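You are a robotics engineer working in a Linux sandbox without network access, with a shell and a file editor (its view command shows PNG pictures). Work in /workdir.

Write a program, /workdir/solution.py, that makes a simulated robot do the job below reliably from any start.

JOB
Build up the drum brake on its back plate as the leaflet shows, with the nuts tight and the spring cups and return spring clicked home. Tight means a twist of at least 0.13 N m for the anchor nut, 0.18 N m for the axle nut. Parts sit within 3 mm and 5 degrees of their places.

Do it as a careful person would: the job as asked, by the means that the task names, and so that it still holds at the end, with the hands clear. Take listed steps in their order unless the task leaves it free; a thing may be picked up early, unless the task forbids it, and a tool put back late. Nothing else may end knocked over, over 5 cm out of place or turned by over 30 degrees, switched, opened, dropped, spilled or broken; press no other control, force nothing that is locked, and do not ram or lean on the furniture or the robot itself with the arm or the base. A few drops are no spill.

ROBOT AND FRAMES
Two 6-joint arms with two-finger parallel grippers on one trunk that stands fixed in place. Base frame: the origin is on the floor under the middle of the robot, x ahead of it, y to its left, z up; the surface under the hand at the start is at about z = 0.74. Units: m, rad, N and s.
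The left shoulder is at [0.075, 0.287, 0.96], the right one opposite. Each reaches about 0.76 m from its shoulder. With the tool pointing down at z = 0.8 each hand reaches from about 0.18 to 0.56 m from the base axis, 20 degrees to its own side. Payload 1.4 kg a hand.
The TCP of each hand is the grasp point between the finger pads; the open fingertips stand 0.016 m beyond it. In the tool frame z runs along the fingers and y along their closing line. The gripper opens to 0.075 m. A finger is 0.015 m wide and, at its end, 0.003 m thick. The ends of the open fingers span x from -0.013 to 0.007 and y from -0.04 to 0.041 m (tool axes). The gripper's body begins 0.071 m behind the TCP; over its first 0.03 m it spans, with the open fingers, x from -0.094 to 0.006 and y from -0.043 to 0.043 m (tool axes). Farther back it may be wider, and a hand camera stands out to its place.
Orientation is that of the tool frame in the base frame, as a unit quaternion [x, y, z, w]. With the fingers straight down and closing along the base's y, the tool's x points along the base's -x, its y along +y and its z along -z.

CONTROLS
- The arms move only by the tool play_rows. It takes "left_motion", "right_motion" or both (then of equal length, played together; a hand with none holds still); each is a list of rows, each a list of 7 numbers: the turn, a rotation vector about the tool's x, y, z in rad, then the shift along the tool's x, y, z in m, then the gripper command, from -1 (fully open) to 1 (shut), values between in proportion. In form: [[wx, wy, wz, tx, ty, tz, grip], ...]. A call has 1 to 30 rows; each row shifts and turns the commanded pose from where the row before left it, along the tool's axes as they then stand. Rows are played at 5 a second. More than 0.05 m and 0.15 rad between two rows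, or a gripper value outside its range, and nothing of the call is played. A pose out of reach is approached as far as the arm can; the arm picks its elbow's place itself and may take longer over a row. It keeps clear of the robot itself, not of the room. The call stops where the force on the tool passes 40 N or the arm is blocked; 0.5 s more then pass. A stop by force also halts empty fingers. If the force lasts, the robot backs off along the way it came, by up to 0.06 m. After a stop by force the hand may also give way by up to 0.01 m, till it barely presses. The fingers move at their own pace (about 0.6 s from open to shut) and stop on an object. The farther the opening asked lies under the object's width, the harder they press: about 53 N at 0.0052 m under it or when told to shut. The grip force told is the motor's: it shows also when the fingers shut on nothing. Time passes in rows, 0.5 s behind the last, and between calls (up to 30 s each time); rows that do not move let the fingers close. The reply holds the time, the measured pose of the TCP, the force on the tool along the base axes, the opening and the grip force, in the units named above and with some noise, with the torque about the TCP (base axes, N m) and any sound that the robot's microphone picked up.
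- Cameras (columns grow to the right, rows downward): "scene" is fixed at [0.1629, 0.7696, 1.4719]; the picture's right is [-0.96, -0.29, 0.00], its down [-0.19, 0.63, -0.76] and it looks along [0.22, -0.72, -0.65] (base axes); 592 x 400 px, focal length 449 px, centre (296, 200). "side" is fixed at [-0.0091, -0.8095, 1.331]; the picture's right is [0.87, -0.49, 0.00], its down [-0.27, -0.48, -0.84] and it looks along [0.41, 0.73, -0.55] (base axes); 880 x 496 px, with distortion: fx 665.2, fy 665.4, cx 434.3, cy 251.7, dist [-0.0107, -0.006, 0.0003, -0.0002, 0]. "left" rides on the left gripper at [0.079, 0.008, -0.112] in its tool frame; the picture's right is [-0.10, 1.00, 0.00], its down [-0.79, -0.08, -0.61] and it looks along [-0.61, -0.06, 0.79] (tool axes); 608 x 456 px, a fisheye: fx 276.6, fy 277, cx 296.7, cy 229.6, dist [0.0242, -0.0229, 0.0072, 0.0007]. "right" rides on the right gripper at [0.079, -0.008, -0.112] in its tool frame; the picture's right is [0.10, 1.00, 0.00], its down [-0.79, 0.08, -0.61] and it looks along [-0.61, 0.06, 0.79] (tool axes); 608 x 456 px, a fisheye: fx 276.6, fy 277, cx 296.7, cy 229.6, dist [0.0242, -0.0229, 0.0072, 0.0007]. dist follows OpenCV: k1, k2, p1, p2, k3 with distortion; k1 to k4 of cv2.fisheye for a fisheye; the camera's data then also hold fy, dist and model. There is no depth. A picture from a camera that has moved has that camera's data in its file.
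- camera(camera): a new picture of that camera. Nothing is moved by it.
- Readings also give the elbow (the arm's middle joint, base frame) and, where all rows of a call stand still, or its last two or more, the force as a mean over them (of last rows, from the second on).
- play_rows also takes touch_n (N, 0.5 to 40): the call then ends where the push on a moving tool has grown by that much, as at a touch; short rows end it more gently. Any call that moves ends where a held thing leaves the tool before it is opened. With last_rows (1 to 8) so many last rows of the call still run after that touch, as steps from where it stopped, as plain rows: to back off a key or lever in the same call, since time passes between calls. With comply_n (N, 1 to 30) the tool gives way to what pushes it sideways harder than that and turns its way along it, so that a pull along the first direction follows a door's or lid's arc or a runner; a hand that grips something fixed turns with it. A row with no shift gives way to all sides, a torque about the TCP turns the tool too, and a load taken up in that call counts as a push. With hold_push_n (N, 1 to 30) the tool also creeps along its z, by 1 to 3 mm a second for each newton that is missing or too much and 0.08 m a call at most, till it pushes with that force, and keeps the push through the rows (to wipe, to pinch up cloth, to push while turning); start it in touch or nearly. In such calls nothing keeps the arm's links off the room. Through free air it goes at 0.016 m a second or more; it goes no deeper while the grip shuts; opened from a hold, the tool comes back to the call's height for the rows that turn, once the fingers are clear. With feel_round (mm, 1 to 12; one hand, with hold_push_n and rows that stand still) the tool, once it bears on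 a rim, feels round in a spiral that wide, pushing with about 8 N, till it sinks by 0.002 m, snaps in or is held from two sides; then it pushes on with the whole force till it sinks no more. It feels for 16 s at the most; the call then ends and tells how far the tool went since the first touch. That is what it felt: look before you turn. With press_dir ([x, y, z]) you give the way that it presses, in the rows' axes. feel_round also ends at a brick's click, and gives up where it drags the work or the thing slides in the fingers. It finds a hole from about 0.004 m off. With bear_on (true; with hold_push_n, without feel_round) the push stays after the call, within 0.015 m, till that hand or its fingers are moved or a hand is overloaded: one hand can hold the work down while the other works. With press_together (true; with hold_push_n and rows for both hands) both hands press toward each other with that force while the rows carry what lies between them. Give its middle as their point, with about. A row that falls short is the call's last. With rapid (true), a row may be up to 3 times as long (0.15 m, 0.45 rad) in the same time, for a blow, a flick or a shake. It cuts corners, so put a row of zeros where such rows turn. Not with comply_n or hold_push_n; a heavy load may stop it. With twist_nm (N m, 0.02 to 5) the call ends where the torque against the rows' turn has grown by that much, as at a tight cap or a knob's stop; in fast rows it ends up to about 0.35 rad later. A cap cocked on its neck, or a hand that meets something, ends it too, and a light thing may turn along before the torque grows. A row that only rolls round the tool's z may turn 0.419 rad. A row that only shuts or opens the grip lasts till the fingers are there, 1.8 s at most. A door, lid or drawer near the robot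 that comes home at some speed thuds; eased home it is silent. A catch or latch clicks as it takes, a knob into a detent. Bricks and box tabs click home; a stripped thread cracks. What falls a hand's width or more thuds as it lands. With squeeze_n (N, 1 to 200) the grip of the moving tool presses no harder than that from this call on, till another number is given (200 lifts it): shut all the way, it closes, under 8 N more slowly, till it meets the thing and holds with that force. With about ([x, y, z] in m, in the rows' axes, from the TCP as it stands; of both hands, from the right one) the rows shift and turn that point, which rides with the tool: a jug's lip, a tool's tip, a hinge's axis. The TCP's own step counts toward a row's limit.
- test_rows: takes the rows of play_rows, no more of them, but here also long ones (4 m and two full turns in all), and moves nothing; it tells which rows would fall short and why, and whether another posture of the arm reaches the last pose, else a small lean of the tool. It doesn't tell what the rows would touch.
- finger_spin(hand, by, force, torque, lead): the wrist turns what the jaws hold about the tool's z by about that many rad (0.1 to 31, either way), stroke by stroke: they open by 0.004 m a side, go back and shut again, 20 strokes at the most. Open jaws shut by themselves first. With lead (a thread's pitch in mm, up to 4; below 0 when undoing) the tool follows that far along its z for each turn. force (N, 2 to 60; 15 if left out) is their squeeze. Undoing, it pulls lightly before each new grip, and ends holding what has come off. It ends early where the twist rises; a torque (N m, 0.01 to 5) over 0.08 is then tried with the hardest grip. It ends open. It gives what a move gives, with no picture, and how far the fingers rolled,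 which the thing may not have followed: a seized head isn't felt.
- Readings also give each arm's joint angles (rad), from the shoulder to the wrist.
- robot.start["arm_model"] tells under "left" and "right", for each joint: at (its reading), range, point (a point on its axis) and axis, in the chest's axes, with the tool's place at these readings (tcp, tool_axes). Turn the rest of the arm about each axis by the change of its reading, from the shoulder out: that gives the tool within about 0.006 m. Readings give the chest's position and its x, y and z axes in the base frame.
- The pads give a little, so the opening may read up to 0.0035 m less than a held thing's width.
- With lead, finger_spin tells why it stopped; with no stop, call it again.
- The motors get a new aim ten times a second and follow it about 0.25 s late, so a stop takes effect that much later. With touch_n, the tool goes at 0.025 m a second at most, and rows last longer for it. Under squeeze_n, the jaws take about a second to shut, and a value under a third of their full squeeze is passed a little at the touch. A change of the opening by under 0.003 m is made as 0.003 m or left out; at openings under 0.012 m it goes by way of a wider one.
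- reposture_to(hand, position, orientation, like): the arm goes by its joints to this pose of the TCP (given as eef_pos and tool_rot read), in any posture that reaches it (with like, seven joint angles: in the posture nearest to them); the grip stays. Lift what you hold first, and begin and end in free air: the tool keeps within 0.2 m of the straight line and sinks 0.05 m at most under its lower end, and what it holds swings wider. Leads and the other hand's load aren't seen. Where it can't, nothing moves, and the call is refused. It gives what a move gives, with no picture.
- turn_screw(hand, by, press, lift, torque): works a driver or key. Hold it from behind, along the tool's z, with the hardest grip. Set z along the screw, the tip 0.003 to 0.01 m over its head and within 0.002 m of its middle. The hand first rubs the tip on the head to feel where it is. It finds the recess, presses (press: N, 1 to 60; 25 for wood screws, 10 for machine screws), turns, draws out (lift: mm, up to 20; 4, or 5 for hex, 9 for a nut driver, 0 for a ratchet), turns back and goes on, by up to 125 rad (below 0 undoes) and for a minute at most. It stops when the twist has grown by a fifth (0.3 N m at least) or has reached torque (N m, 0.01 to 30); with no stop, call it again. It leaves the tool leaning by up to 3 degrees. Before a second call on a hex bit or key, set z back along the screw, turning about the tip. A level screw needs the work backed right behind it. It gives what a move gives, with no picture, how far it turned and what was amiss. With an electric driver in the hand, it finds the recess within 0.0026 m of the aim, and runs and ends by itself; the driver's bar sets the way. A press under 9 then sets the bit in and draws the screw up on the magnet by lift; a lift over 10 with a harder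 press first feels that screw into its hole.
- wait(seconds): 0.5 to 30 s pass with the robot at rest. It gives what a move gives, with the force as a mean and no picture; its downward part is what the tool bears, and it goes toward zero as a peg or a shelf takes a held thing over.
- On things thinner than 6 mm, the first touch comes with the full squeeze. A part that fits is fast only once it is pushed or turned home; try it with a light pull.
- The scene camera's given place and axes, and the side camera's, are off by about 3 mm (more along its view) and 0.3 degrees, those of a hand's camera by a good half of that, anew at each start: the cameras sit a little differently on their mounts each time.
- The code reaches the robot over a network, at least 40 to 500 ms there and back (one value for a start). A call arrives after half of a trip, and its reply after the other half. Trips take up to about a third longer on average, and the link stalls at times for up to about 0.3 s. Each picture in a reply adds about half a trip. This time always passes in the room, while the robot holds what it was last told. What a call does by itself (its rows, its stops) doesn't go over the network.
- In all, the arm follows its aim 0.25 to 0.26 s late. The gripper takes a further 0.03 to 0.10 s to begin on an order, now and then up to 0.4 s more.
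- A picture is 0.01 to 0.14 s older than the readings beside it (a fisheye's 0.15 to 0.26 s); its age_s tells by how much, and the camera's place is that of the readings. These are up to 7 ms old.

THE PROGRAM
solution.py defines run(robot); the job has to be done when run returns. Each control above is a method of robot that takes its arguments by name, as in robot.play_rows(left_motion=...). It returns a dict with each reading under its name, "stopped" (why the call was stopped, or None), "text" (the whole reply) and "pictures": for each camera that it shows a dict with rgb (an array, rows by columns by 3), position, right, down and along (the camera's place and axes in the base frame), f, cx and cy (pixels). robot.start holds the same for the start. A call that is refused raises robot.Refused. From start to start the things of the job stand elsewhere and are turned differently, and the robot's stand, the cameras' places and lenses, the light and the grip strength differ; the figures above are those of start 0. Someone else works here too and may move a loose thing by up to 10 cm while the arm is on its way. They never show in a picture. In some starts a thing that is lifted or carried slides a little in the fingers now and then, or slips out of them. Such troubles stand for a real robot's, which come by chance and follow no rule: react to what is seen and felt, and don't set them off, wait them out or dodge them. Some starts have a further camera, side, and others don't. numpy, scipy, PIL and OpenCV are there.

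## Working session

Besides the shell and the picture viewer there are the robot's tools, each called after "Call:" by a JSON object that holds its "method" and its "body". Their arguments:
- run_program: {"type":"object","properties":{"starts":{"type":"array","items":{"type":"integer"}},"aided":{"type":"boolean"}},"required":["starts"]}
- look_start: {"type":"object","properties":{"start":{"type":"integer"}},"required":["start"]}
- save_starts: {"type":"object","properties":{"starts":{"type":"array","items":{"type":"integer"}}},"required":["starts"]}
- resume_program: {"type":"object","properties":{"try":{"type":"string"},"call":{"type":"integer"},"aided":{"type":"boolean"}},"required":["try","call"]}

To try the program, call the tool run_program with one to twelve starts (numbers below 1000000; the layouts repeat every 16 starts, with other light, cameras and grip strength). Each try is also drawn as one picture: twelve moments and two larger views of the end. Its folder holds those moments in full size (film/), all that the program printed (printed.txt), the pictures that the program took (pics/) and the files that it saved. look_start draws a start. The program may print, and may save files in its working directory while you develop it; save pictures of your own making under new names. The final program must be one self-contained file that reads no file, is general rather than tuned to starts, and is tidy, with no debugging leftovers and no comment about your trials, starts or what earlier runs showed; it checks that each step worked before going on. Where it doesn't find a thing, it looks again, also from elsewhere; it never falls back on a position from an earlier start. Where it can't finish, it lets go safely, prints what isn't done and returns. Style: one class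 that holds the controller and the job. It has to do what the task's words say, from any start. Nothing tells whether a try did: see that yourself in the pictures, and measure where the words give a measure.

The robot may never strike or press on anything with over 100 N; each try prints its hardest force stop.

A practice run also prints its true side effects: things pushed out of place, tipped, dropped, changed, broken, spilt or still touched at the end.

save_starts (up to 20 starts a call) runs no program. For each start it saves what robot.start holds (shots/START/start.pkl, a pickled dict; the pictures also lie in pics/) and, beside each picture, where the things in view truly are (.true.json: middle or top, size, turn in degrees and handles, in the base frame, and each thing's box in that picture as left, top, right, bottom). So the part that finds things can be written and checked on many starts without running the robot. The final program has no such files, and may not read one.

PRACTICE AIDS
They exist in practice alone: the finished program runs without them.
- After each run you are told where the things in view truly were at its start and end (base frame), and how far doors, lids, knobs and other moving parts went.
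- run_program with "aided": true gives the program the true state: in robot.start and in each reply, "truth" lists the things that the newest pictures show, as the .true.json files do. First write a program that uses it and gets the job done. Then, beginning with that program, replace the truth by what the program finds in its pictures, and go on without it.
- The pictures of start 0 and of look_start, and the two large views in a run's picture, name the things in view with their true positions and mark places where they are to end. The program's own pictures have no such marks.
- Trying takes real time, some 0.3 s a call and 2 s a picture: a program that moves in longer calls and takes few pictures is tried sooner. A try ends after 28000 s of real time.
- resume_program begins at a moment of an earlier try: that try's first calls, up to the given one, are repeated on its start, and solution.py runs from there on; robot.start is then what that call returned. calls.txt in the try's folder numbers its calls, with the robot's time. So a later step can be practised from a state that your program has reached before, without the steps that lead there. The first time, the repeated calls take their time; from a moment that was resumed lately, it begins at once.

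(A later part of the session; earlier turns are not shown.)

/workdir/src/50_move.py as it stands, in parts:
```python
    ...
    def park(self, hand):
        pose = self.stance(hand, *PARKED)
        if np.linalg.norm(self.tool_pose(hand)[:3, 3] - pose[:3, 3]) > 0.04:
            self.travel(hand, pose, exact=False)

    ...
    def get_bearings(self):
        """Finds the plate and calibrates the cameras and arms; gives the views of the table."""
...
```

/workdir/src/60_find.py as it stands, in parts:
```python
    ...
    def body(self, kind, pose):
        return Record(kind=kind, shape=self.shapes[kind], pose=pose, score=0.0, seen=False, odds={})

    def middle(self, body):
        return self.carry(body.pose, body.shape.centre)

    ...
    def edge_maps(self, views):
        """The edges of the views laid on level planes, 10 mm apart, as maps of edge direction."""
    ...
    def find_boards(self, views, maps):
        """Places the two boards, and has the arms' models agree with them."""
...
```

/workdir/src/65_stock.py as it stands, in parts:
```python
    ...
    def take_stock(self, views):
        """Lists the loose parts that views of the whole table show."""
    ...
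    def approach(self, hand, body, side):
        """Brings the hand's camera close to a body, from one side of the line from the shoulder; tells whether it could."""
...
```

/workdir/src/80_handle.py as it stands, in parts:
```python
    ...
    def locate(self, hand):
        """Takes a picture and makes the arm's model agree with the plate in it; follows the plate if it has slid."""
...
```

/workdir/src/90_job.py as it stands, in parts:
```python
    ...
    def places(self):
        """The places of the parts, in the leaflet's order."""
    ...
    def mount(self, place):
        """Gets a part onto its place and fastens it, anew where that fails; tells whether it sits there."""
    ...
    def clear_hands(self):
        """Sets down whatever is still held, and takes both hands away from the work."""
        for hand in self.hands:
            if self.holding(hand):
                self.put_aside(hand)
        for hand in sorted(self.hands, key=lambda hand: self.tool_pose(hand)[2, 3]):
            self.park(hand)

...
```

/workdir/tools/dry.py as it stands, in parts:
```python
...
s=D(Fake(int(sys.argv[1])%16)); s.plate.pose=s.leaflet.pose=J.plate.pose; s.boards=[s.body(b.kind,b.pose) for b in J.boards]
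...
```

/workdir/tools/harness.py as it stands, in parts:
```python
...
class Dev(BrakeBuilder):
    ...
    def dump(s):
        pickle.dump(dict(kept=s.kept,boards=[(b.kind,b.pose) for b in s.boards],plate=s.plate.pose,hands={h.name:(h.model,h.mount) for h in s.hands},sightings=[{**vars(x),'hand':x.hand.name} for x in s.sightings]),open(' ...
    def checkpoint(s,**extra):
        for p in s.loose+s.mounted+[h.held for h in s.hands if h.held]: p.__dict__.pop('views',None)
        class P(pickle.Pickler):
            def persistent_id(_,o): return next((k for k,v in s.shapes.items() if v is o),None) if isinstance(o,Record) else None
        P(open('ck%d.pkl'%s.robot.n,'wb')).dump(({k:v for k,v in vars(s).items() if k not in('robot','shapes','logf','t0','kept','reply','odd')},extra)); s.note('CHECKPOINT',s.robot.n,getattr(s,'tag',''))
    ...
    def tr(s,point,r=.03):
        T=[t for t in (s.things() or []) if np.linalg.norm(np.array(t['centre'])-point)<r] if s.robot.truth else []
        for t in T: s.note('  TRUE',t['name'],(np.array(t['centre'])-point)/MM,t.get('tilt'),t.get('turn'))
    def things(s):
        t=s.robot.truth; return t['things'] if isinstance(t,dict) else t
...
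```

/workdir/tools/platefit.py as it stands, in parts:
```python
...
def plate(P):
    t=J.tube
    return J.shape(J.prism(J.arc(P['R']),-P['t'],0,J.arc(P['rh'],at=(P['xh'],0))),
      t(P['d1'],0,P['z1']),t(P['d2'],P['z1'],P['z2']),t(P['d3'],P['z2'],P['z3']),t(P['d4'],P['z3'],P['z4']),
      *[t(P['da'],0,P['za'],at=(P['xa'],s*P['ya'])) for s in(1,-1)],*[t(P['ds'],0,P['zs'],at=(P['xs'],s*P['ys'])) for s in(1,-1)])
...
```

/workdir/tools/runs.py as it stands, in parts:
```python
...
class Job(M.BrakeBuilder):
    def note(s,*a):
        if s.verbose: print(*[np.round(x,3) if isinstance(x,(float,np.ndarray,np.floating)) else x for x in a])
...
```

```bash
cd /workdir && cat src/80_handle.py
```

```text
    # ------------------------------------------------------------------ taking and leaving parts

    def line(self, hand, pose, step=4 * MM):
        """Rows of true joint angles along a straight way from where the tool is to a pose."""
        start = self.tool_pose(hand)
        turn = self.twist(self.inverse(start) @ pose)[3:]
        count = int(max(np.linalg.norm((pose - start)[:3, 3]) / step, np.linalg.norm(turn) / 0.06)) + 1
        shares = np.linspace(0, 1, count + 1)[1:, None]
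        return self.solve(hand, self.frames(start[:3, 3] + shares * (pose - start)[:3, 3],
                                            start[:3, :3] @ Rotation.from_rotvec(shares * turn).as_matrix()))

    def rise(self, hand, height):
        """Lifts the hand straight up, at first slowly."""
        rows = self.spaced(hand, self.raised(hand, self.tool_pose(hand), height), 0.08)
        self.glide((hand, np.vstack([rows[:4], rows[4::3], rows[-1:]])))

    def shut(self, hand, width, squeeze=200):
        """Closes the fingers gently on something of that width; tells whether they hold it."""
        if hand.opening > width + 8 * MM:
            self.set_opening(hand, width + 4 * MM)
        self.set_opening(hand, 0, squeeze_n=squeeze)
        self.note("shut", hand.name, width / MM, hand.width / MM, self.reply[hand.name + "_finger_force"])  #dev
        return -4 * MM < hand.width - width < 2 * MM

    def resight(self, hand, part):
        """Corrects a loose part's pose by a picture from just above; tells whether it still lies there."""
        view, fit = self.look(hand), self.body(part.kind, part.pose.copy())
        self.snap(fit, view, 0.009)
        yaw = 0.05 if KINDS[part.kind].order or abs(part.pose[2, 2]) < 0.9 else 0
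        self.refine(fit, [view], 2 * MM, 1.3 * MM, 0.005, yaw, (2, 1.2, 0.8), self.obstacles(part))
        self.note("resight", part.kind, fit.score, (fit.pose - part.pose)[:3, 3] / MM)  #dev
        there = fit.score + self.colour_match(fit, view) > 0.13 and np.linalg.norm(self.middle(fit) - self.middle(part)) < 9 * MM
        part.pose = fit.pose if there else part.pose
        return there

    def take(self, part, pick):
        """Looks at a part once more, grips it and lifts it; tells whether the hand has it."""
        hand, part.seen = pick.hand, False
        self.spent.append(pick.pose)
        self.park(self.other(hand))
        self.tag = "take " + part.kind  #dev
        self.open_to(hand, pick.opening)
        self.travel(hand, self.frame(UP * 0.026) @ pick.pose)
        if not self.resight(hand, part):
            return False
        pose = part.pose @ self.inverse(pick.grip)
        self.settle(hand, pose, 2 * MM, self.led(hand, self.line(hand, pose)))
        if self.shut(hand, pick.width):
            self.loose = [other for other in self.loose if other is not part]
            hand.held, hand.hold, hand.grip = part, hand.width, pick.grip.copy()
            hand.grip[[0, 2], 3] = (self.inverse(self.tool_pose(hand)) @ part.pose)[[0, 2], 3]
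            hand.grasp = hand.grip
        else:
            self.set_opening(hand, pick.opening)
        self.rise(hand, 0.04)
        return self.holding(hand)

    def holding(self, hand):
        """Whether the hand still has its part; one that is gone is listed where it may have fallen."""
        if hand.held and hand.width < hand.hold - 3.5 * MM:
            self.note("LOST", hand.held.kind, hand.width / MM)  #dev
            self.list_loose(self.grounded(self.body(hand.held.kind, self.tool_pose(hand) @ hand.grip)))
            hand.held = None
        return hand.held is not None

    def list_loose(self, part):
        part.seen, part.odds = False, {part.kind: 1.0}
        self.loose.append(part)

    def sight_held(self, hand, view):
        """Fits the held part's place in the fingers to a view; it may have slid or swung between the pads."""
        tool, others = view.pose @ self.inverse(hand.mount), self.obstacles()[:1]
        pivot, fits = tool @ self.frame(PAD), []
        spread = np.array([2 * MM, 0.5 * MM, 2 * MM, 0.7 * DEG, 1.5 * DEG, 0.7 * DEG])
        for swing in (None, 0, -7, 7, -15, 15):
            body = self.body(hand.held.kind, pivot @ self.frame(turn=Y * (swing or 0) * DEG) @ self.frame(-PAD) @ hand.grasp)
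            if swing is not None:
                self.snap(body, view, 0.008, tool[:3, [0, 2]].T * [[0.8], [1]])
            found = self.fit([body], [view], pivot, spread, (4, 3, 2, 1.2, 0.8), others)
            fits.append((found.score - (0 if swing is None else 0.05 + 0.003 * abs(swing)), found, self.inverse(tool) @ body.pose))
        merit, found, start = max(fits, key=lambda entry: entry[0])
        self.note("held", hand.held.kind, np.array([f[0] for f in fits]), np.r_[found.state[:3] / MM, found.state[3:] / DEG])  #dev
        if merit > 0.15:
            hand.grasp, hand.grip = start, self.inverse(tool) @ found.move @ tool @ start

    def locate(self, hand):
        """Takes a picture and makes the arm's model agree with the plate in it; follows the plate if it has slid."""
        view = self.look(hand)
        held = [self.body(hand.held.kind, self.tool_pose(hand) @ hand.grip)] if hand.held else []
        sighting = self.sight_plate(view, 6, held) or self.sight_plate(view, 40, held, least=0.25)
        if sighting:
            self.repose(view)
            x, y, _, _, _, yaw = self.twist(self.inverse(self.plate.pose) @ view.pose @ self.inverse(sighting.camera))
            self.note("located", sighting.score, np.array([x / MM, y / MM, yaw / DEG]))  #dev
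            if np.hypot(x, y) > 6 * MM or abs(yaw) > 1.8 * DEG:
                self.note("PLATE MOVED")  #dev
                move = self.plate.pose @ self.frame((x, y, 0), UP * yaw) @ self.inverse(self.plate.pose)
                for body in (self.plate, self.site, *self.mounted):
                    body.pose = move @ body.pose
            view.pose = self.plate.pose @ sighting.camera
            hand.local = hand.local + self.solve(hand, view.pose @ self.inverse(hand.mount)) - self.true_joints(hand)
        return view

    def let_go(self, hand):
        """Opens the fingers as wide as there is room for, and draws the hand up."""
        joints, others = self.true_joints(hand)[None], self.obstacles()
        rooms = {}
        for spare in np.array([16, 12, 8, 5]) * MM:
            room, fingers = self.gaps(hand, joints + self.solve(hand, self.frame(UP * 2 * MM) @ self.tool_pose(hand)) - joints[0],
                                      hand.width + spare, others, limit=0.003, alone=True)
            rooms[spare] = room[0, fingers].min() + 0.1 * spare
        self.set_opening(hand, hand.width + max(rooms, key=rooms.get))
        hand.held = None
        self.rise(hand, 0.045)

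    def set_down(self, hand, pose):
        """Stands the held part on what is under a pose and lists it as loose again."""
        kind = hand.held.kind
        place = Record(kind=kind, pose=pose, foot=self.shapes[kind].centre)
        self.tag = "set down " + kind  #dev
        self.travel(hand, self.over(hand, place, UP * 0.015))
        if self.holding(hand):
            self.sight_held(hand, self.look(hand))
            self.settle(hand, self.over(hand, place, UP * 5 * MM))
            self.work(hand, [self.pushing(hand, place, UP * z * MM, push=-UP * (z < 0)) for z in (4, 3, 2, 1, 0, -1, -1.5, -1.5, -1.5)])
            self.relax(hand)
        if self.holding(hand):
            self.let_go(hand)
            part = self.body(kind, pose)
            self.list_loose(self.settled(part, self.resting(kind, pose[:3, :3])[0]))

    def put_aside(self, hand):
        """Sets down what the hand holds: where there is room, or else where it was taken."""
        part = hand.held
        pick = Record(hand=hand, pose=self.frame(turn=DOWN), grip=hand.grip, width=hand.width, strain=0)
        self.set_down(hand, next((seat for _, seat, _ in self.set_downs(part, [pick], self.site)), part.pose))

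    # ------------------------------------------------------------------ fitting parts by feel

    def over(self, hand, place, shift, turn=(0, 0, 0)):
        """The tool's pose with the held part shifted from its place, and turned about its foot."""
        foot = self.carry(place.pose, place.foot)
        return self.frame(foot + shift, turn) @ self.frame(-foot) @ place.pose @ self.inverse(hand.grip)

    def offset(self, hand, place):
        """How far the held part's foot is from its place."""
        return self.carry(self.tool_pose(hand) @ hand.grip, place.foot) - self.carry(place.pose, place.foot)

    def pushing(self, hand, place, shift, turn=(0, 0, 0), push=(0, 0, 0)):
        """The command at which the part, shifted and turned from its place, pushes with a force at its foot."""
        joints = self.aim_for(hand, self.solve(hand, self.over(hand, place, shift, turn)))
        return joints + self.strain_for(hand, joints, self.carry(hand.grip, place.foot), np.asarray(push, float))

    def work(self, hand, rows, dither=1.15, **options):
        """Plays commands in touch with the work, with a dither that keeps the joints from sticking."""
        return self.play((hand, self.shaken(np.array(rows), dither, dither)), **options)

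    def relax(self, hand):
        """Takes the push off the hand, where it is."""
        self.play((hand, np.linspace(hand.command, hand.joints, 4)[1:]))

    def line_up(self, hand, place):
        """Brings the held part just over its place, by sight; tells whether the hand still has it."""
        self.travel(hand, self.over(hand, place, UP * (place.levels[0] + 0.012)))
        for last in (False, True):
            if self.holding(hand):
                self.sight_held(hand, self.locate(hand))
                self.note("offset", (self.offset(hand, place) - UP * place.levels[0]) / MM)  #dev
                if not last:
                    self.settle(hand, self.over(hand, place, UP * (place.levels[0] + 6 * MM)))
        return self.holding(hand)

    def sweeps(self, hand, place, level):
        """The ways in which there is room and reach to sweep the leaning part onto its place, the best first."""
        if not place.lean:
            return []
        ahead = self.over(hand, place, UP * level)[:3, 0] * [-1, -1, 0] * np.sign(place.lean)
        ahead /= np.linalg.norm(ahead)
        ways = place.ways or [ahead, -ahead, np.cross(UP, ahead), np.cross(ahead, UP)]
        poses = [self.over(hand, place, UP * level - way * 4 * MM, np.cross(way, UP) * place.lean) for way in ways]
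        strains = self.strain(hand, np.array(poses), hand.width, self.obstacles()) + 0.15 * np.arange(len(ways))
        return [ways[index] for index in np.argsort(strains)[:np.isfinite(strains).sum()]]

    def peck(self, hand, place, mouth):
        """Sets the part straight down on a pin's top or a hole's mouth, whose chamfer may lead it in."""
        self.settle(hand, self.over(hand, place, mouth + UP * 4 * MM), 1.6 * MM)
        self.work(hand, [self.pushing(hand, place, mouth + UP * z * MM) for z in range(3, -5, -1)]
                  + [self.pushing(hand, place, mouth - UP * 4 * MM, push=-UP * force) for force in (1, 2, 3, 3, 3, 3, 3, 3)], 1.3)
        self.note("pecked", (self.offset(hand, place) - mouth) / MM)  #dev

    def thread(self, hand, place, mouth, way):
        """Leans the part, sweeps it along a way over a pin's top or a hole's mouth until it catches, and rights it."""
        turn, start = np.cross(way, UP) * place.lean, mouth - way * 4 * MM
        self.settle(hand, self.over(hand, place, start + UP * 5 * MM, turn), 3 * MM)
        self.work(hand, [self.pushing(hand, place, start + UP * z * MM, turn) for z in (4, 3, 2, 1, 0, -1, -2, -2)]
                  + [self.pushing(hand, place, start - UP * 2 * MM, turn, -UP * 3)] * 4, 1.3)
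        self.note("touched", (self.offset(hand, place) - mouth) / MM, way)  #dev
        shares = np.minimum(np.linspace(0, 1.3, 14), 1)
        self.work(hand, [self.pushing(hand, place, start + (mouth - start) * share - UP * 3 * MM, turn, way * 3 * share - UP * 4)
                         for share in shares]
                  + [self.pushing(hand, place, mouth - UP * (3 + 3 * share) * MM, turn * (1 - share), way * (3 - 3 * share ** 3) - UP * 4)
                     for share in shares], 1.1)
        self.note("swept", (self.offset(hand, place) - mouth) / MM)  #dev

    def lower(self, hand, place, height):
        """Lets the part down along its pin to a height over its place."""
        here = self.offset(hand, place)
        heights = np.r_[np.arange(here[2], height, -2.5 * MM)[1:], np.full(5, height)]
        self.work(hand, [self.pushing(hand, place, np.r_[here[:2], z], push=-UP * 2) for z in heights], 1.3)
        self.note("lowered", self.offset(hand, place) / MM, height / MM)  #dev

    def wiggle(self, hand, place, push):
        """Pushes the part to all four sides; gives the middle of where it went and how far apart that was."""
        here, ends = self.offset(hand, place), []
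        ahead = self.tool_pose(hand)[:3, 1] * [1, 1, 0]
        for way in (np.cross(ahead, UP), np.cross(UP, ahead), ahead, -ahead):
            self.work(hand, [self.pushing(hand, place, here, push=way * 2.5 * share - UP * push) for share in (0.3, 0.7, 1, 1, 1, 1)], 1.0)
            ends.append(self.offset(hand, place))
        centre, apart = np.mean(ends, axis=0), max(np.linalg.norm((ends[0] - ends[1])[:2]), np.linalg.norm((ends[2] - ends[3])[:2]))
        self.work(hand, [self.pushing(hand, place, centre, push=-UP * push)] * 4)
        self.note("wiggled", centre / MM, apart / MM, *(np.array(ends) - centre) / MM)  #dev
        return centre, apart

    def stir(self, hand, place, height, push=4):
        """Presses the part down while it is moved round and twisted a little, so that it drops into its seat."""
        here = np.r_[self.offset(hand, place)[:2], height]
        steps = np.arange(56)
        size = np.minimum(np.minimum(steps + 1, steps[::-1]) / 8, 1)
        self.work(hand, [self.pushing(hand, place, here, UP * 3.5 * DEG * share * np.sin(step * 0.27),
                                      np.array([np.cos(step * 0.65), np.sin(step * 0.65), 0]) * 2.5 * share - UP * push)
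                         for step, share in zip(steps, size)], 1.0)
        self.note("stirred", self.offset(hand, place) / MM)  #dev

    def draw_up(self, hand, place, height):
        """Draws the part back up along its pin."""
        here = self.offset(hand, place)
        self.work(hand, [self.pushing(hand, place, np.r_[here[:2], z]) for z in np.r_[np.arange(here[2], height, 2.5 * MM), height]], 1.3)

    def caught(self, hand, place, level, floor):
        """Lets the part down from a level and feels whether a pin guides it; a clip is then pressed home."""
        if place.kind in CLIPS:
            here = self.offset(hand, place)
            return self.snapped or here[2] < level - MM and np.linalg.norm(here[:2]) < 6 * MM and self.click_home(hand, place)
        probe = max(floor, level - 12 * MM)
        self.lower(hand, place, probe)
        here = self.offset(hand, place)
        if not self.holding(hand) or here[2] > max(probe + 3.5 * MM, (probe + level) / 2) or np.linalg.norm(here[:2]) > 11 * MM:
            return False
        centre, apart = self.wiggle(hand, place, 1.5)
        return apart < 8 * MM + place.play and np.linalg.norm(centre[:2]) < 9 * MM

    def engage(self, hand, place, level, floor):
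        """Gets the part onto a pin or step that it meets at a level, and down to a floor; tells whether it is on."""
        ways = self.sweeps(hand, place, level)
        for attempt, (ahead, aside, leaning) in enumerate(TRIES):
            across = self.tool_pose(hand)[:3, 1] * [1, 1, 0]
            slip = (np.cross(across, UP) * ahead + across * aside) * (level == place.levels[0])
            if leaning and ways:
                self.thread(hand, place, UP * level + slip * 4 * MM, ways[attempt % len(ways)])
            else:
                self.peck(hand, place, UP * level + slip * 2.2 * MM)
            if self.holding(hand) and self.caught(hand, place, level, floor):
                if floor < level - 12 * MM:
                    self.lower(hand, place, floor)
                return self.holding(hand)
            if self.holding(hand):
                self.draw_up(hand, place, level + 8 * MM)
            if not self.holding(hand):
                return False
            self.sight_held(hand, self.locate(hand))
        return False

    def put_on(self, hand, place):
        """Puts the held part onto its place, short of letting go; tells whether it is on."""
        self.tag = "mount " + place.kind  #dev
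        self.snapped = False
        self.sight_held(hand, self.look(hand))
        _, seat, drop = self.best_mount(hand, hand.grip, hand.width, place, self.obstacles())
        if seat is None:
            _, seat, drop = self.best_mount(hand, hand.grasp, hand.width, place, self.obstacles())
        if seat is None:
            return False
        if seat[2, 2] < 0:
            flip = self.likenesses(place.kind)[len(self.likenesses(place.kind)) // 2]
            seat, hand.grip, hand.grasp = seat @ flip, hand.grip @ flip, hand.grasp @ flip
        place.pose = seat
        floors = [level + 6 * MM for level in place.levels[1:]] + [drop]
        return self.line_up(hand, place) and all(self.engage(hand, place, *stage) for stage in zip(place.levels, floors))
```

```bash
cd /workdir && cat src/85_fasten.py src/90_job.py src/99_run.py; cat tools/dry.py tools/harness.py tools/build.py exp/seq2.py tools/lg.sh tools/plans.py tools/fake.py
```

```text
    # ------------------------------------------------------------------ nuts and clips

    def spanner(self, nut, headings, tilt, rise=0.0):
        """The tool poses that pinch a nut near its top."""
        turns = self.tool_turn(np.asarray(headings), tilt)
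        return self.frames(nut.pose[:3, 3] + UP * (nut.shape.high[2] - 2.5 * MM + rise) - turns @ PAD, turns)

    def best_swing(self, place):
        """The hand, tilt and range of heading, whole flats wide, with which a nut is turned most easily."""
        nut, bodies, options = self.body(place.kind, place.pose), self.obstacles(), []
        opening = PINCHES[place.kind][0][2] * MM + SPANNER_PLAY
        for hand in self.hands:
            headings = np.arctan2(*(place.pose[:3, 3] - hand.shoulder)[1::-1]) + np.arange(-120, 121, 5) * DEG
            for tilt in TILTS[TILTS > -10 * DEG]:
                strains = np.max([self.strain(hand, self.spanner(nut, headings, tilt, rise), opening, bodies)
                                  for rise in (6 * MM, place.levels[0] + 0.012)], axis=0)
                for flats in (1, 2, 3):
                    worst = np.lib.stride_tricks.sliding_window_view(strains, 12 * flats + 1).max(1)
                    options.append(Record(hand=hand, tilt=tilt, end=headings[worst.argmin()], span=flats * 60 * DEG,
                                          opening=opening, cost=worst.min() + 1.5 / flats))
        return min((option for option in options if np.isfinite(option.cost)), key=lambda option: option.cost, default=None)

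    def sight_nut(self, hand, nut, place):
        """Finds how far down its thread a nut has come and how its flats stand; tells whether it is seen."""
        view, fits = self.locate(hand), []
        height, yaw = nut.pose[2, 3], self.heading(nut.pose)
        for rise, turn in ((0, 0), (0, 20), (0, -20), (3, 0), (-3, 0), (6, 0)):
            fit = self.body(nut.kind, self.frame((*place.pose[:2, 3], height + rise * MM), UP * (yaw + turn * DEG)))
            self.refine(fit, [view], 0.4 * MM, 2 * MM, 0, 0.1, (2, 1.2, 0.8), self.obstacles())
            fits.append((fit.score - 0.03 * bool(rise or turn), fit))
        merit, fit = max(fits, key=lambda entry: entry[0])
        self.note("nut", np.array([f[0] for f in fits]), (fit.pose - place.pose)[:3, 3] / MM, (height - place.pose[2, 3]) / MM, (self.heading(fit.pose) - yaw) / DEG)  #dev
        if merit > 0.15:
            height, yaw = fit.pose[2, 3], self.heading(fit.pose)
        nut.pose = self.frame((*place.pose[:2, 3], height), UP * yaw)
        return merit > 0.15

    def swing_back(self, swing, nut):
        """Takes the open fingers round a nut to the far end of their swing, square to its flats."""
        hand, top = swing.hand, swing.end + swing.span + 8 * DEG
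        now, start = swing.end + self.swing_left(swing), top - (top - self.heading(nut.pose) + np.pi / 2) % (60 * DEG)
        poses = self.spanner(nut, np.linspace(now, start, int(abs(start - now) / (7 * DEG)) + 2), swing.tilt)
        self.settle(hand, poses[-1], 3 * MM, self.led(hand, self.solve(hand, poses)))

    def swing_left(self, swing):
        """How far the hand can still turn before its swing ends."""
        return (self.heading(self.tool_pose(swing.hand)) - swing.end + np.pi / 2) % (2 * np.pi) - np.pi / 2

    def stroke(self, swing, nut, pace):
        """Turns a lightly gripped nut on, by a pace per row, until the swing ends or the twist rises; tells if it rose."""
        hand, left = swing.hand, self.swing_left(swing)
        headings = swing.end + np.r_[np.linspace(left, 0, int(abs(left) / pace) + 2)[1:], 0]
        joints = self.solve(hand, self.spanner(nut, headings, swing.tilt))
        rows = self.led(hand, joints) + [self.strain_for(hand, row, PAD, -UP * 2) for row in joints]
        ran = self.play((hand, rows), twist_nm=0.15, squeeze_n=SPANNER_SQUEEZE)
        self.note("stroke", pace / DEG, left / DEG, self.swing_left(swing) / DEG, hand.width / MM, (self.carry(self.tool_pose(hand), PAD) - nut.pose[:3, 3]) / MM, np.array(self.reply[hand.name + "_wrist_torque"]), np.array(self.reply[hand.name + "_contact_force"]))  #dev
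        return not ran or self.swing_left(swing) > 2.5 * DEG

    def turn_on(self, swing, nut, place):
        """Grips a nut and turns it through one swing, slowly near its seat; tells whether it has come tight."""
        hand, left, tight = swing.hand, self.swing_left(swing), False
        far = nut.pose[2, 3] - place.pose[2, 3] - THREAD_PITCH * left / (2 * np.pi) > 1.5 * MM
        self.set_opening(hand, 0, squeeze_n=SPANNER_SQUEEZE)
        for _ in range(5):
            if not self.stroke(swing, nut, (7 if far else 2.5) * DEG):
                break
            tight = self.stands_firm(hand, place.kind)
            if tight or self.swing_left(swing) < 10 * DEG:
                break
        sunk = THREAD_PITCH * (left - self.swing_left(swing)) / (2 * np.pi)
        nut.pose = self.frame(nut.pose[:3, 3] - UP * sunk, UP * (self.heading(self.tool_pose(hand)) + np.pi / 2))
        self.relax(hand)
        self.set_opening(hand, swing.opening, squeeze_n=200)
        return tight

    def stands_firm(self, hand, kind):
        """Twists a gripped nut with its proof torque, a few times over; tells whether it has stopped giving way."""
        torque = PROOF_TORQUE[kind]
        for _ in range(4):
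            before, joints = self.tool_pose(hand), hand.joints
            self.work(hand, [joints + self.strain_for(hand, joints, PAD, -UP, -torque * share) for share in (0.4, 0.7, 1, 1, 1, 1, 1, 1)],
                      1.0, squeeze_n=200)
            turned = -self.twist(self.tool_pose(hand) @ self.inverse(before))[5]
            self.note("proof", turned / DEG, hand.width / MM, np.array(self.reply[hand.name + "_wrist_torque"]))  #dev
            if turned < 0.4 * DEG:
                return hand.width > PINCHES[kind][0][2] * MM - 3 * MM
        return False

    def screw(self, nut, place):
        """Runs a nut that sits on its pin down the thread, swing by swing; tells whether it is tight on its seat."""
        swing = self.best_swing(place)
        if swing is None:
            return False
        hand, jams, done = swing.hand, 0, False
        self.note("swing", hand.name, swing.tilt / DEG, swing.end / DEG, swing.span / DEG, swing.cost)  #dev
        self.park(self.other(hand))
        self.open_to(hand, swing.opening)
        self.travel(hand, self.spanner(nut, swing.end + swing.span, swing.tilt, 0.014))
        for count in range(int(24 * np.pi / swing.span)):
            if count % round(np.pi / swing.span) == 0:
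                self.sight_nut(hand, nut, place)
                self.tr(self.middle(nut))  #dev
            self.swing_back(swing, nut)
            if self.turn_on(swing, nut, place):
                self.sight_nut(hand, nut, place)
                self.tr(self.middle(nut))  #dev
                done, jams = nut.pose[2, 3] - place.pose[2, 3] < 2 * MM, jams + 1
                if done or jams > 3:
                    break
        self.rise(hand, 0.045)
        return done

    def click_home(self, hand, place):
        """Presses the held clip down ever harder until it is heard to snap, and eases off; tells whether it has snapped."""
        here = self.offset(hand, place) * [1, 1, 0]
        for force in range(7, 28, 4):
            ran = self.work(hand, [self.pushing(hand, place, here, push=-UP * (force - 4 + 4 * share)) for share in (0.3, 0.6, 1, 1, 1, 1)], 0.8)
            now = self.offset(hand, place)
            self.note("press", force, ran, now / MM, np.array(self.reply[hand.name + "_contact_force"]))  #dev
            if self.snapped or not ran or not self.holding(hand) or force > 10 and now[2] > place.levels[0] - 2.5 * MM:
                break
        if ran and hand.held:
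            self.work(hand, [self.pushing(hand, place, now, push=-UP * push) for push in np.r_[np.linspace(force, 2, 6)[1:], 2, 2, 2]], 0.8)
        return self.snapped

    # ------------------------------------------------------------------ the job

    def place(self, kind, spot, levels, drops, lean=10, play=0, on=None, yaw=0, foot=(0, 0, 0), ways=()):
        """Where a part belongs, on the plate or on another part; lengths in mm, angles in degrees.

        It meets its pins at the levels over that place, and is let go between the two drops. Its foot is swept on
        with the lean, along any way or one of those given, and then has that much more play than a close fit."""
        base = next((part for part in self.mounted if part.kind == on), self.plate)
        return Record(kind=kind, pose=base.pose @ self.frame(np.multiply(spot, MM), (0, 0, yaw * DEG)), levels=np.multiply(levels, MM),
                      drops=np.arange(drops[0], drops[1] + 1, 2) * MM, lean=lean * DEG, play=play * MM, foot=np.multiply(foot, MM),
                      ways=list(ways))

    def places(self):
        """The places of the parts, in the leaflet's order."""
        shoes = dict(zip(SIDES, ("left shoe", "right shoe")))
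        anchor, steady, roller = ({side: np.multiply(pin, (1, side)) for side in SIDES} for pin in (ANCHOR_PIN, STEADY_PIN, ROLLER_PIN))
        yield from (self.place("anchor bush", (*anchor[side], 0), [36], (0, 16)) for side in SIDES)
        yield self.place("cam bush", (*CAM_HOLE, -12.6), [12.6], (0, 6), -8)
        yield from (self.place(shoes[side], (0, 0, 0), [25], (0, 0), 9, 2, foot=(*steady[side], 15), ways=[-side * Y]) for side in SIDES)
        yield self.place("camshaft", (*CAM_HOLE, -15.5), [24], (0, 12), -9, 2, yaw=90)
        yield from (self.place("roller", (*roller[side], 19), [12.5], (0, 8), 10, 4, shoes[side]) for side in SIDES)
        yield self.place("link", (ANCHOR_PIN[0], 0, 19), [17], (0, 10), 10, 1, ways=[X, -X])
        yield from (self.place("anchor nut", (*anchor[side], 24), [12], (7, 7)) for side in SIDES)
        yield from (self.place("steady spring", (*steady[side], 19), [21], (0, 10), 6, 5) for side in SIDES)
        yield from (self.place("cup", (*steady[side], 33.5), [6.5], (0, 0), 0) for side in SIDES)
        yield self.place("return spring", (SPRING_POST[0], 0, 20.05 - RING_RISE), [9.5], (0, 0), 8, 4, ways=[X, -X])
        yield self.place("hub", (0, 0, 26), [70, 48], (0, 4), 6, 5)
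        yield self.place("washer", (0, 0, 78), [18], (0, 8), 10, 1)
        yield self.place("axle nut", (0, 0, 82.2), [13.8], (8, 8))

    def sight_placed(self, views, place):
        """The part as views show it at its place, or caught higher up on its pin."""
        tilt = 0.02 if place.kind in ("left shoe", "right shoe", "link", "return spring") else 0.005
        yaw, fits = 0.06 if KINDS[place.kind].order else 0, []
        for rise in np.arange(0, place.levels[0] + 1e-6, 4 * MM):
            fit = self.body(place.kind, self.frame(UP * rise) @ place.pose)
            self.refine(fit, views, 0.8 * MM + place.play / 4, 1.5 * MM, tilt, yaw, (3, 2, 1.2, 0.8), self.obstacles())
            fits.append((fit.score - 0.06 * (rise > 0 and "nut" not in place.kind), fit))
        part = max(fits, key=lambda entry: entry[0])[1]
        gap = self.twist(self.inverse(place.pose) @ part.pose)
        self.note("check", part.kind, np.array([f[0] for f in fits]), gap[:3] / MM, gap[3:] / DEG)  #dev
        return part

    def sits(self, part, place):
        """Whether a part is seen in its place; a nut, whether it is on its pin."""
        gap = self.twist(self.inverse(place.pose) @ part.pose)
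        highest = place.levels[0] if "nut" in place.kind else 3 * MM
        turned = np.linalg.norm(gap[3:] * [1, 1, KINDS[place.kind].order in (1, 2)])
        return part.score > 0.12 and np.linalg.norm(gap[:2]) < 3 * MM + place.play / 2 and -3 * MM < gap[2] < highest and turned < 3.5 * DEG

    def check(self, hand, place):
        """Looks at a place, in doubt from two more sides; gives the part as it is seen there."""
        self.tag = "check " + place.kind  #dev
        views = [self.locate(hand)]
        part = self.sight_placed(views, place)
        if not self.sits(part, place):
            self.open_to(hand, 0.0)
            for side in SIDES:
                if self.approach(hand, self.body(place.kind, place.pose), side):
                    views.append(self.locate(hand))
            part = self.sight_placed(views, place)
        self.tr(self.middle(self.body(place.kind, place.pose)))  #dev
        return part

    def bring(self, place):
        """Gets the part for a place into a hand, in a grip from which it can be mounted; gives that hand."""
        shunned = []
        for _ in range(10):
            part = self.fetch(place, shunned)
            if part is None:
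                return None
            pick, stage = self.best_plan(part, place)
            self.note("plan", part.kind, pick and (pick.hand.name, round(float(pick.strain), 2), round(self.tilt(pick.pose) / DEG)), stage is not None)  #dev
            doubts = [other for other in self.loose if not other.seen and np.linalg.norm(self.middle(other) - self.middle(part)) < 0.1]
            if pick is None and doubts:
                self.inspect(min(doubts, key=lambda other: other.score))
            elif pick is None:
                shunned.append(part)
            elif self.take(part, pick):
                if stage is None:
                    return pick.hand
                self.set_down(pick.hand, stage)
        return None

    def bed_in(self, hand, place):
        """Stirs a shoe that is on its pins until its eye has dropped over the bush; eases the push off any part but a clip."""
        for _ in range(3 if "shoe" in place.kind else 0):
            if self.holding(hand):
                self.stir(hand, place, 0.0)
            if not self.holding(hand) or self.offset(hand, place)[2] < 2.5 * MM:
                break
        if place.kind not in CLIPS:
            self.relax(hand)

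    def mount(self, place):
        """Gets a part onto its place and fastens it, anew where that fails; tells whether it sits there."""
        self.site, self.spent = place, []
        for _ in range(5):
            hand = self.bring(place)
            if hand is None:
                return False
            on = self.put_on(hand, place)
            self.note("PUT", on)  #dev
            if on:
                self.bed_in(hand, place)
            elif self.holding(hand):
                self.put_aside(hand)
                continue
            left = self.body(place.kind, place.pose) if self.holding(hand) else self.loose.pop()
            self.let_go(hand)
            if np.linalg.norm((self.middle(left) - self.carry(place.pose, left.shape.centre))[:2]) < 0.03:
                part = self.check(hand, place)
                if self.sits(part, place) and (self.snapped or place.kind not in CLIPS):
                    done = "nut" not in place.kind or self.screw(part, place)
                    self.mounted.append(part if "shoe" in place.kind or "nut" in place.kind else self.body(place.kind, place.pose))
                    return done
                left = part if part.score > 0.2 else left
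            self.note("NOT SEATED")  #dev
            self.list_loose(left)
            left.seen = left.score > 0.2
        return False

    def build(self):
        """Mounts the parts in their order, as far as that succeeds."""
        views = self.get_bearings()
        self.find_boards(views, self.edge_maps(views))
        self.take_stock(views)
        del views
        for place in self.places():
            if not self.mount(place):
                return
            self.done += 1

    def clear_hands(self):
        """Sets down whatever is still held, and takes both hands away from the work."""
        for hand in self.hands:
            if self.holding(hand):
                self.put_aside(hand)
        for hand in sorted(self.hands, key=lambda hand: self.tool_pose(hand)[2, 3]):
            self.park(hand)

    def work_through(self):
        """Does the job, leaves the hands clear and says what isn't done."""
        for stage in (self.build, self.clear_hands):
            try:
                stage()
            except self.robot.Refused as refusal:
                print("A move was refused:", refusal)
                self.take_reply(self.reply, self.hands)
        undone = [place.kind for place in self.places()][self.done:]
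        print("Not done: " + ", ".join(undone) if undone else "The brake is built up.")


def run(robot):
    BrakeBuilder(robot).work_through()
# dry run of the whole job with a kinematic stand-in and no real vision
import sys; sys.path.insert(0,'/workdir/tools')
from fake import *
import plans,time
g={}; exec(open('/workdir/solution.py').read(),g); os.makedirs('/workdir/tmp/fake',exist_ok=True); J=plans.withtrue(sys.argv[1]); os.chdir('/workdir/tmp/fake')
D=g['Dev']
D.sight_plate=lambda *a,**k:None; D.resight=lambda *a:True
def shut(s,h,w,squeeze=0): s.set_opening(h,w); return True
D.shut=shut; D.inspect=lambda s,p:[p]; D.wiggle0=D.wiggle; D.wiggle=lambda s,h,p,f:(s.wiggle0(h,p,f)[0]*[0,0,1],0); D.sits=lambda *a:True
ch=D.click_home; D.click_home=lambda s,h,p:(ch(s,h,p),True)[1]; to=D.turn_on; D.turn_on=lambda s,sw,n,p:(to(s,sw,n,p),s.stands_firm(sw.hand,p.kind),n.pose[2,3]<p.pose[2,3])[2]
sh=D.sight_held
def sight_held(s,h,v): k=h.grip,h.grasp; sh(s,h,v); h.grip,h.grasp=k
D.sight_held=sight_held; sp=D.sight_placed; D.sight_placed=lambda s,v,p:(sp(s,v,p),s.body(p.kind,s.frame(np.array([0,0,.003*('nut' in p.kind)]))@p.pose))[1]
s=D(Fake(int(sys.argv[1])%16)); s.plate.pose=s.leaflet.pose=J.plate.pose; s.boards=[s.body(b.kind,b.pose) for b in J.boards]
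for b in J.loose: s.list_loose(s.body(b.kind,b.pose))
s.move_both([s.stance(h,*g['PARKED']) for h in s.hands])
if os.environ.get('RS'): print(len(s.resurvey(1)),len(s.resurvey(-1)),s.reply['time_s'])
for i,p in enumerate(s.places()):
    s.note('=====',i,p.kind); t=s.reply['time_s']; t0=time.process_time(); ok=s.mount(p); print(p.kind,ok,round(s.reply['time_s']-t),round(time.process_time()-t0),end='; ',flush=True)


# ---------------------------------------------------------------- development harness
import pickle, time, os, sys, traceback
cv2.setNumThreads(1)
def fmt(a):
    if isinstance(a,(float,np.floating)): return '%.3g'%a if abs(a)<100 else '%.0f'%a
    if isinstance(a,np.ndarray): return '['+' '.join('%.4g'%round(x,4) if np.abs(a).max()<1 and a.size!=6 else '%.2f'%x for x in a.ravel())+']'
    return str(a)
class Proxy:
    def __init__(s,r,job,first=0): s.r=r; s.n=first; s.job=job; s.start=r.start; s.Refused=r.Refused; s.truth=r.start.get('truth'); s.txt=open('replies.txt','w')
    def __getattr__(s,k):
        def f(**kw):
            out=getattr(s.r,k)(**kw); s.n+=1; s.truth=out.get('truth') or s.truth
            if k!='camera':
                s.txt.write('#%d %s %s\n%s\n'%(s.n,k,{a:(len(b) if isinstance(b,list) and len(b)!=3 else b) for a,b in kw.items()},'\n'.join(l for l in out['text'].split('\n') if not l.startswith(('left_','right_','chest','truth'))))); s.txt.flush()
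            return out
        return f
class Dev(BrakeBuilder):
    def __init__(s,robot):
        s.logf=open('log.txt','w'); s.t0=time.time(); s.kept=[]; BrakeBuilder.__init__(s,Proxy(robot,s))
    def note(s,*a): s.logf.write('%d %.0f %.0f '%(s.robot.n,s.reply['time_s'],time.time()-s.t0)+' '.join(map(fmt,a))+'\n'); s.logf.flush()
    def keep(s,v):
        v.n=s.robot.n; h=v.hand
        s.kept.append(dict(n=v.n,hand=h.name,joints=v.joints,lag=v.lag,width=v.width,pose=v.pose.copy(),tag=getattr(s,'tag',None),held=h.held and h.held.kind,grip=h.grip,grasp=h.grasp,local=h.local,truth=s.robot.truth,mounted=[(b.kind,b.pose.copy()) for b in s.mounted],loose=[(b.kind,b.pose.copy(),b.seen) for b in s.loose]))
    def dump(s):
        pickle.dump(dict(kept=s.kept,boards=[(b.kind,b.pose) for b in s.boards],plate=s.plate.pose,hands={h.name:(h.model,h.mount) for h in s.hands},sightings=[{**vars(x),'hand':x.hand.name} for x in s.sightings]),open('state.pkl','wb'))
    def checkpoint(s,**extra):
        for p in s.loose+s.mounted+[h.held for h in s.hands if h.held]: p.__dict__.pop('views',None)
        class P(pickle.Pickler):
            def persistent_id(_,o): return next((k for k,v in s.shapes.items() if v is o),None) if isinstance(o,Record) else None
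        P(open('ck%d.pkl'%s.robot.n,'wb')).dump(({k:v for k,v in vars(s).items() if k not in('robot','shapes','logf','t0','kept','reply','odd')},extra)); s.note('CHECKPOINT',s.robot.n,getattr(s,'tag',''))
    def restore(s,run,n):
        class U(pickle.Unpickler):
            def persistent_load(_,k): return s.shapes[k]
        d,extra=U(open('/workdir/runs/%s/ck%d.pkl'%(run,n),'rb')).load(); vars(s).update(d); s.robot.n=n; s.take_reply(s.robot.start); return extra
    def tr(s,point,r=.03):
        T=[t for t in (s.things() or []) if np.linalg.norm(np.array(t['centre'])-point)<r] if s.robot.truth else []
        for t in T: s.note('  TRUE',t['name'],(np.array(t['centre'])-point)/MM,t.get('tilt'),t.get('turn'))
    def things(s):
        t=s.robot.truth; return t['things'] if isinstance(t,dict) else t
def run(robot):
    job=Dev(robot)
    try: experiment(job)
    except Exception: job.note(traceback.format_exc()); print(traceback.format_exc()[-150:])
    job.note('end',job.reply['time_s'],time.process_time()); job.dump()
def LAYOUT(s):
    import re
    m=re.search(r'start(\d+)',os.getcwd())
    if m: return int(m.group(1))%16
    d=[np.linalg.norm([np.subtract(pickle.load(open('/workdir/shots/%d/start.pkl'%i,'rb'))[k],s.robot.start[k]) for k in('left_eef_pos','right_eef_pos')]) for i in range(16)]
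    return int(np.argmin(d))
import sys,re; sys.path.insert(0,'/workdir/tools')
from dev import source
s=source()
if len(sys.argv)>1: s+=open('/workdir/tools/harness.py').read()+open(sys.argv[1]).read()
else: s=''.join(l for l in s.splitlines(True) if not l.rstrip().endswith('#dev'))
compile(s,'solution.py','exec'); open('/workdir/solution.py','w').write(s); print(len(s.splitlines()),'lines')
def patch_fetch(s):
    pass
def experiment(s):
    s.tag='survey'; V=s.get_bearings(); s.find_boards(V,s.edge_maps(V)); s.take_stock(V); V=None; s.checkpoint()
    L=LAYOUT(s); s.note('layout',L,list(s.reply))
    todo={'A':(16,17,18),'B':(0,1,3,4,11,13,15),'C':(0,1,2,5,8,9)}[PLAN[L]]
    for i,p in enumerate(s.places()):
        if s.reply['time_s']>1400 or time.time()-s.t0>2700: break
        if i not in todo: continue
        s.note('=====',i,p.kind); ok=s.mount(p); s.note('RESULT',i,p.kind,ok); s.checkpoint()
        if not ok: print('failed',i,p.kind)
        if not ok and i in (0,1,3,4,16,17): break
PLAN={0:'B',3:'B',10:'B',11:'B',14:'B',6:'A',4:'A',9:'A',1:'C',5:'C',13:'C',15:'C'}
#!/bin/bash
# usage: lg.sh run [from-regex]
sed -n "/${2:-=====}/,\$p" /workdir/runs/$1/log.txt | grep -v -E " (settle|sight|route|large|CHECKPOINT|stock|board|calibrated) " | cut -d' ' -f1,4- | cut -c1-${W:-170}
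import sys; sys.path.insert(0,'/workdir/tools')
from stock import *
import time
def withtrue(s):
    run=[r for r in RUNS if r.endswith('start'+str(s))][0]; J,V,T=get(run,only=lambda k:False)
    for kind,pose,odds in pickle.load(open('tmp/pipe/%s.true'%run,'rb')): b=J.body(kind,pose@J.likenesses(kind)[-1] if pose[2,2]<-.9 and M.KINDS[kind].reversible else pose); b.odds=odds; b.seen=True; J.loose.append(b)
    for b in J.loose:
        if b.kind=='return spring' and int(s)%16 in (4,7,8,13): b.pose=J.boards[0].pose@J.frame(np.add(M.SPRING_BLOCKS,(0,0,-4.35))*1e-3)
    for h in J.hands: h.joints=J.solve(h,J.stance(h,*M.PARKED))
    return J
if __name__=='__main__':
  only=os.environ.get('ONLY')
  for s in sys.argv[1:]:
    J=withtrue(s); out=[]; t0=time.time()
    for p in J.places():
        part=max([b for b in J.loose if b.kind==p.kind],key=lambda b:.2*abs(b.pose[2,2])-.3*np.linalg.norm(J.middle(b)-p.pose[:3,3]))
        if not only or any(o in p.kind for o in only.split(',')):
            pick,stage=J.best_plan(part,p); n=1
            near=min(J.hands,key=lambda h:np.linalg.norm(h.shoulder-J.middle(part)))
            if not pick: out.append('%s(t%.0f) NONE[%d]'%(p.kind,tilt(part),len(J.picks(part,M.NUDGES))))
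            elif stage is not None or J.least>1.6 or pick.hand is not near and J.tilt(pick.pose)>40*DEG or only: out.append('%s(t%.0f) %s%s t%.0f s%.1f/%.1f%s'%(p.kind,tilt(part),pick.hand.name[0],'' if pick.hand is near else 'X',J.tilt(pick.pose)/DEG,pick.strain,J.least,'' if stage is None else ' via%d'%n))
        J.loose=[b for b in J.loose if b is not part]; J.mounted.append(J.body(p.kind,p.pose))
    print('L%d'%(int(s)%16),J.plate.pose[:2,3].round(2),'%.0fs'%(time.time()-t0),'; '.join(out),flush=True)
# kinematic stand-in robot that checks row limits; pictures come from a saved start
import sys; sys.path.insert(0,'/workdir/tools')
from dev import *; import base
class Fake:
    class Refused(Exception): pass
    def __init__(s,n):
        s.start=pickle.load(open('/workdir/shots/%d/start.pkl'%n,'rb')); s.t=0; s.n=n
        s.P={h:[np.array(s.start[h+'_eef_pos']),base.Rot.from_quat(s.start[h+'_tool_rot']).as_matrix(),.075] for h in('left','right')}
    def play_rows(s,**kw):
        for h in s.P:
            rows=kw.get(h+'_motion',[]); assert len(rows)<=30
            for r in rows:
                r=np.array(r); assert np.linalg.norm(r[:3])<.15 and np.linalg.norm(r[3:6])<.05,r
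                p,R,_=s.P[h]; s.P[h]=[p+R@r[3:6],R@base.Rot.from_rotvec(r[:3]).as_matrix(),(1-r[6])/2*.075]; assert base.ik(h,*s.P[h][:2]) is not None,s.P[h]
        s.t+=max(len(kw.get(h+'_motion',[])) for h in s.P)*.2+.8
        out=dict(stopped=None,text='',time_s=s.t)
        for h,(p,R,w) in s.P.items(): out.update({h+'_eef_pos':p,h+'_tool_rot':base.Rot.from_matrix(R).as_quat(),h+'_grip_width':w,h+'_contact_force':[0,0,0],h+'_wrist_torque':[0,0,0],h+'_finger_force':0})
        return out
    def camera(s,camera): return dict(pictures=s.start['pictures'],truth=json.load(open('/workdir/shots/%d/pics/000_%s.true.json'%(s.n,camera))))
if __name__=='__main__':
    g={}; exec(open('/workdir/solution.py').read(),g); os.makedirs('/workdir/tmp/fake',exist_ok=True); os.chdir('/workdir/tmp/fake')
    g['Dev'].sight_plate=lambda *a,**k:None; g['Dev'].calibrate_arms=lambda *a:None
    g['run'](Fake(int(sys.argv[1])))
```

```bash
cd /workdir && sed -i 's/s.leaflet.pose/s.surroundings.pose/; s/D.click_home=lambda s,h,p:(ch(s,h,p),True)\[1\]/D.click_home=lambda s,h,p:(ch(s,h,p),setattr(s,"snapped",True),True)[2]/' tools/dry.py && cat > exp/full.py <<'EOF'
def audit(s):
    T=s.things() or []
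    for i,p in enumerate(s.places()):
        s.note('FINAL',i,p.kind); s.tr(s.middle(s.body(p.kind,p.pose)),.012)
def job(s,first=0):
    for i,p in enumerate(s.places()):
        if i<first: continue
        s.note('=====',i,p.kind); t=s.reply['time_s']; ok=s.mount(p); s.note('RESULT',i,p.kind,ok,s.reply['time_s']-t); s.checkpoint(); s.dump()
        if not ok: print('failed',i,p.kind)
        if not ok and i in (0,1,3,4,16): break
        if s.reply['time_s']>5000: print('too long'); break
    s.clear_hands()
    for h in s.hands:
        if s.approach(h,s.body('hub',s.plate.pose),1): s.locate(h); audit(s); s.park(h); break
def experiment(s):
    s.tag='survey'; V=s.get_bearings(); s.find_boards(V,s.edge_maps(V)); s.take_stock(V); V=None; s.checkpoint()
    job(s)
EOF
export OMP_NUM_THREADS=1 OPENBLAS_NUM_THREADS=1; python tools/build.py exp/full.py && (timeout 560 python tools/dry.py 35 > tmp/dry.out 2>&1 & timeout 560 python tools/plans.py 45 36 39 ; wait; cat tmp/dry.out)
```

```text
2399 lines
L13 [ 0.56 -0.03] 74s cam bush(t180) rX t-40 s0.9/1.2 via1; camshaft(t0) l t10 s0.0/1.1 via1; roller(t0) r t50 s0.7/2.7; roller(t0) l t52 s3.2/2.2 via1; axle nut(t90) r t30 s2.3/0.8 via1
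L4 [ 0.61 -0.08] 36s cam bush(t0) l t10 s0.0/1.4 via1; camshaft(t0) rX t48 s0.2/1.5; roller(t0) l t58 s0.8/2.0 via1; roller(t0) r t58 s0.8/2.1; return spring(t0) rX t40 s1.7/2.3
L7 [ 0.51 -0.08] 29s left shoe(t2) l t15 s0.0/0.0 via1
Traceback (most recent call last):
  File "/workdir/tools/dry.py", line 19, in <module>
    s.note('=====',i,p.kind); t=s.reply['time_s']; t0=time.process_time(); ok=s.mount(p); print(p.kind,ok,round(s.reply['time_s']-t),round(time.process_time()-t0),end='; ',flush=True)
                                                                              ~~~~~~~^^^
  File "<string>", line 2277, in mount
  File "<string>", line 2038, in put_on
  File "<string>", line 729, in look
  File "<string>", line 656, in listen
KeyError: 'text'
```

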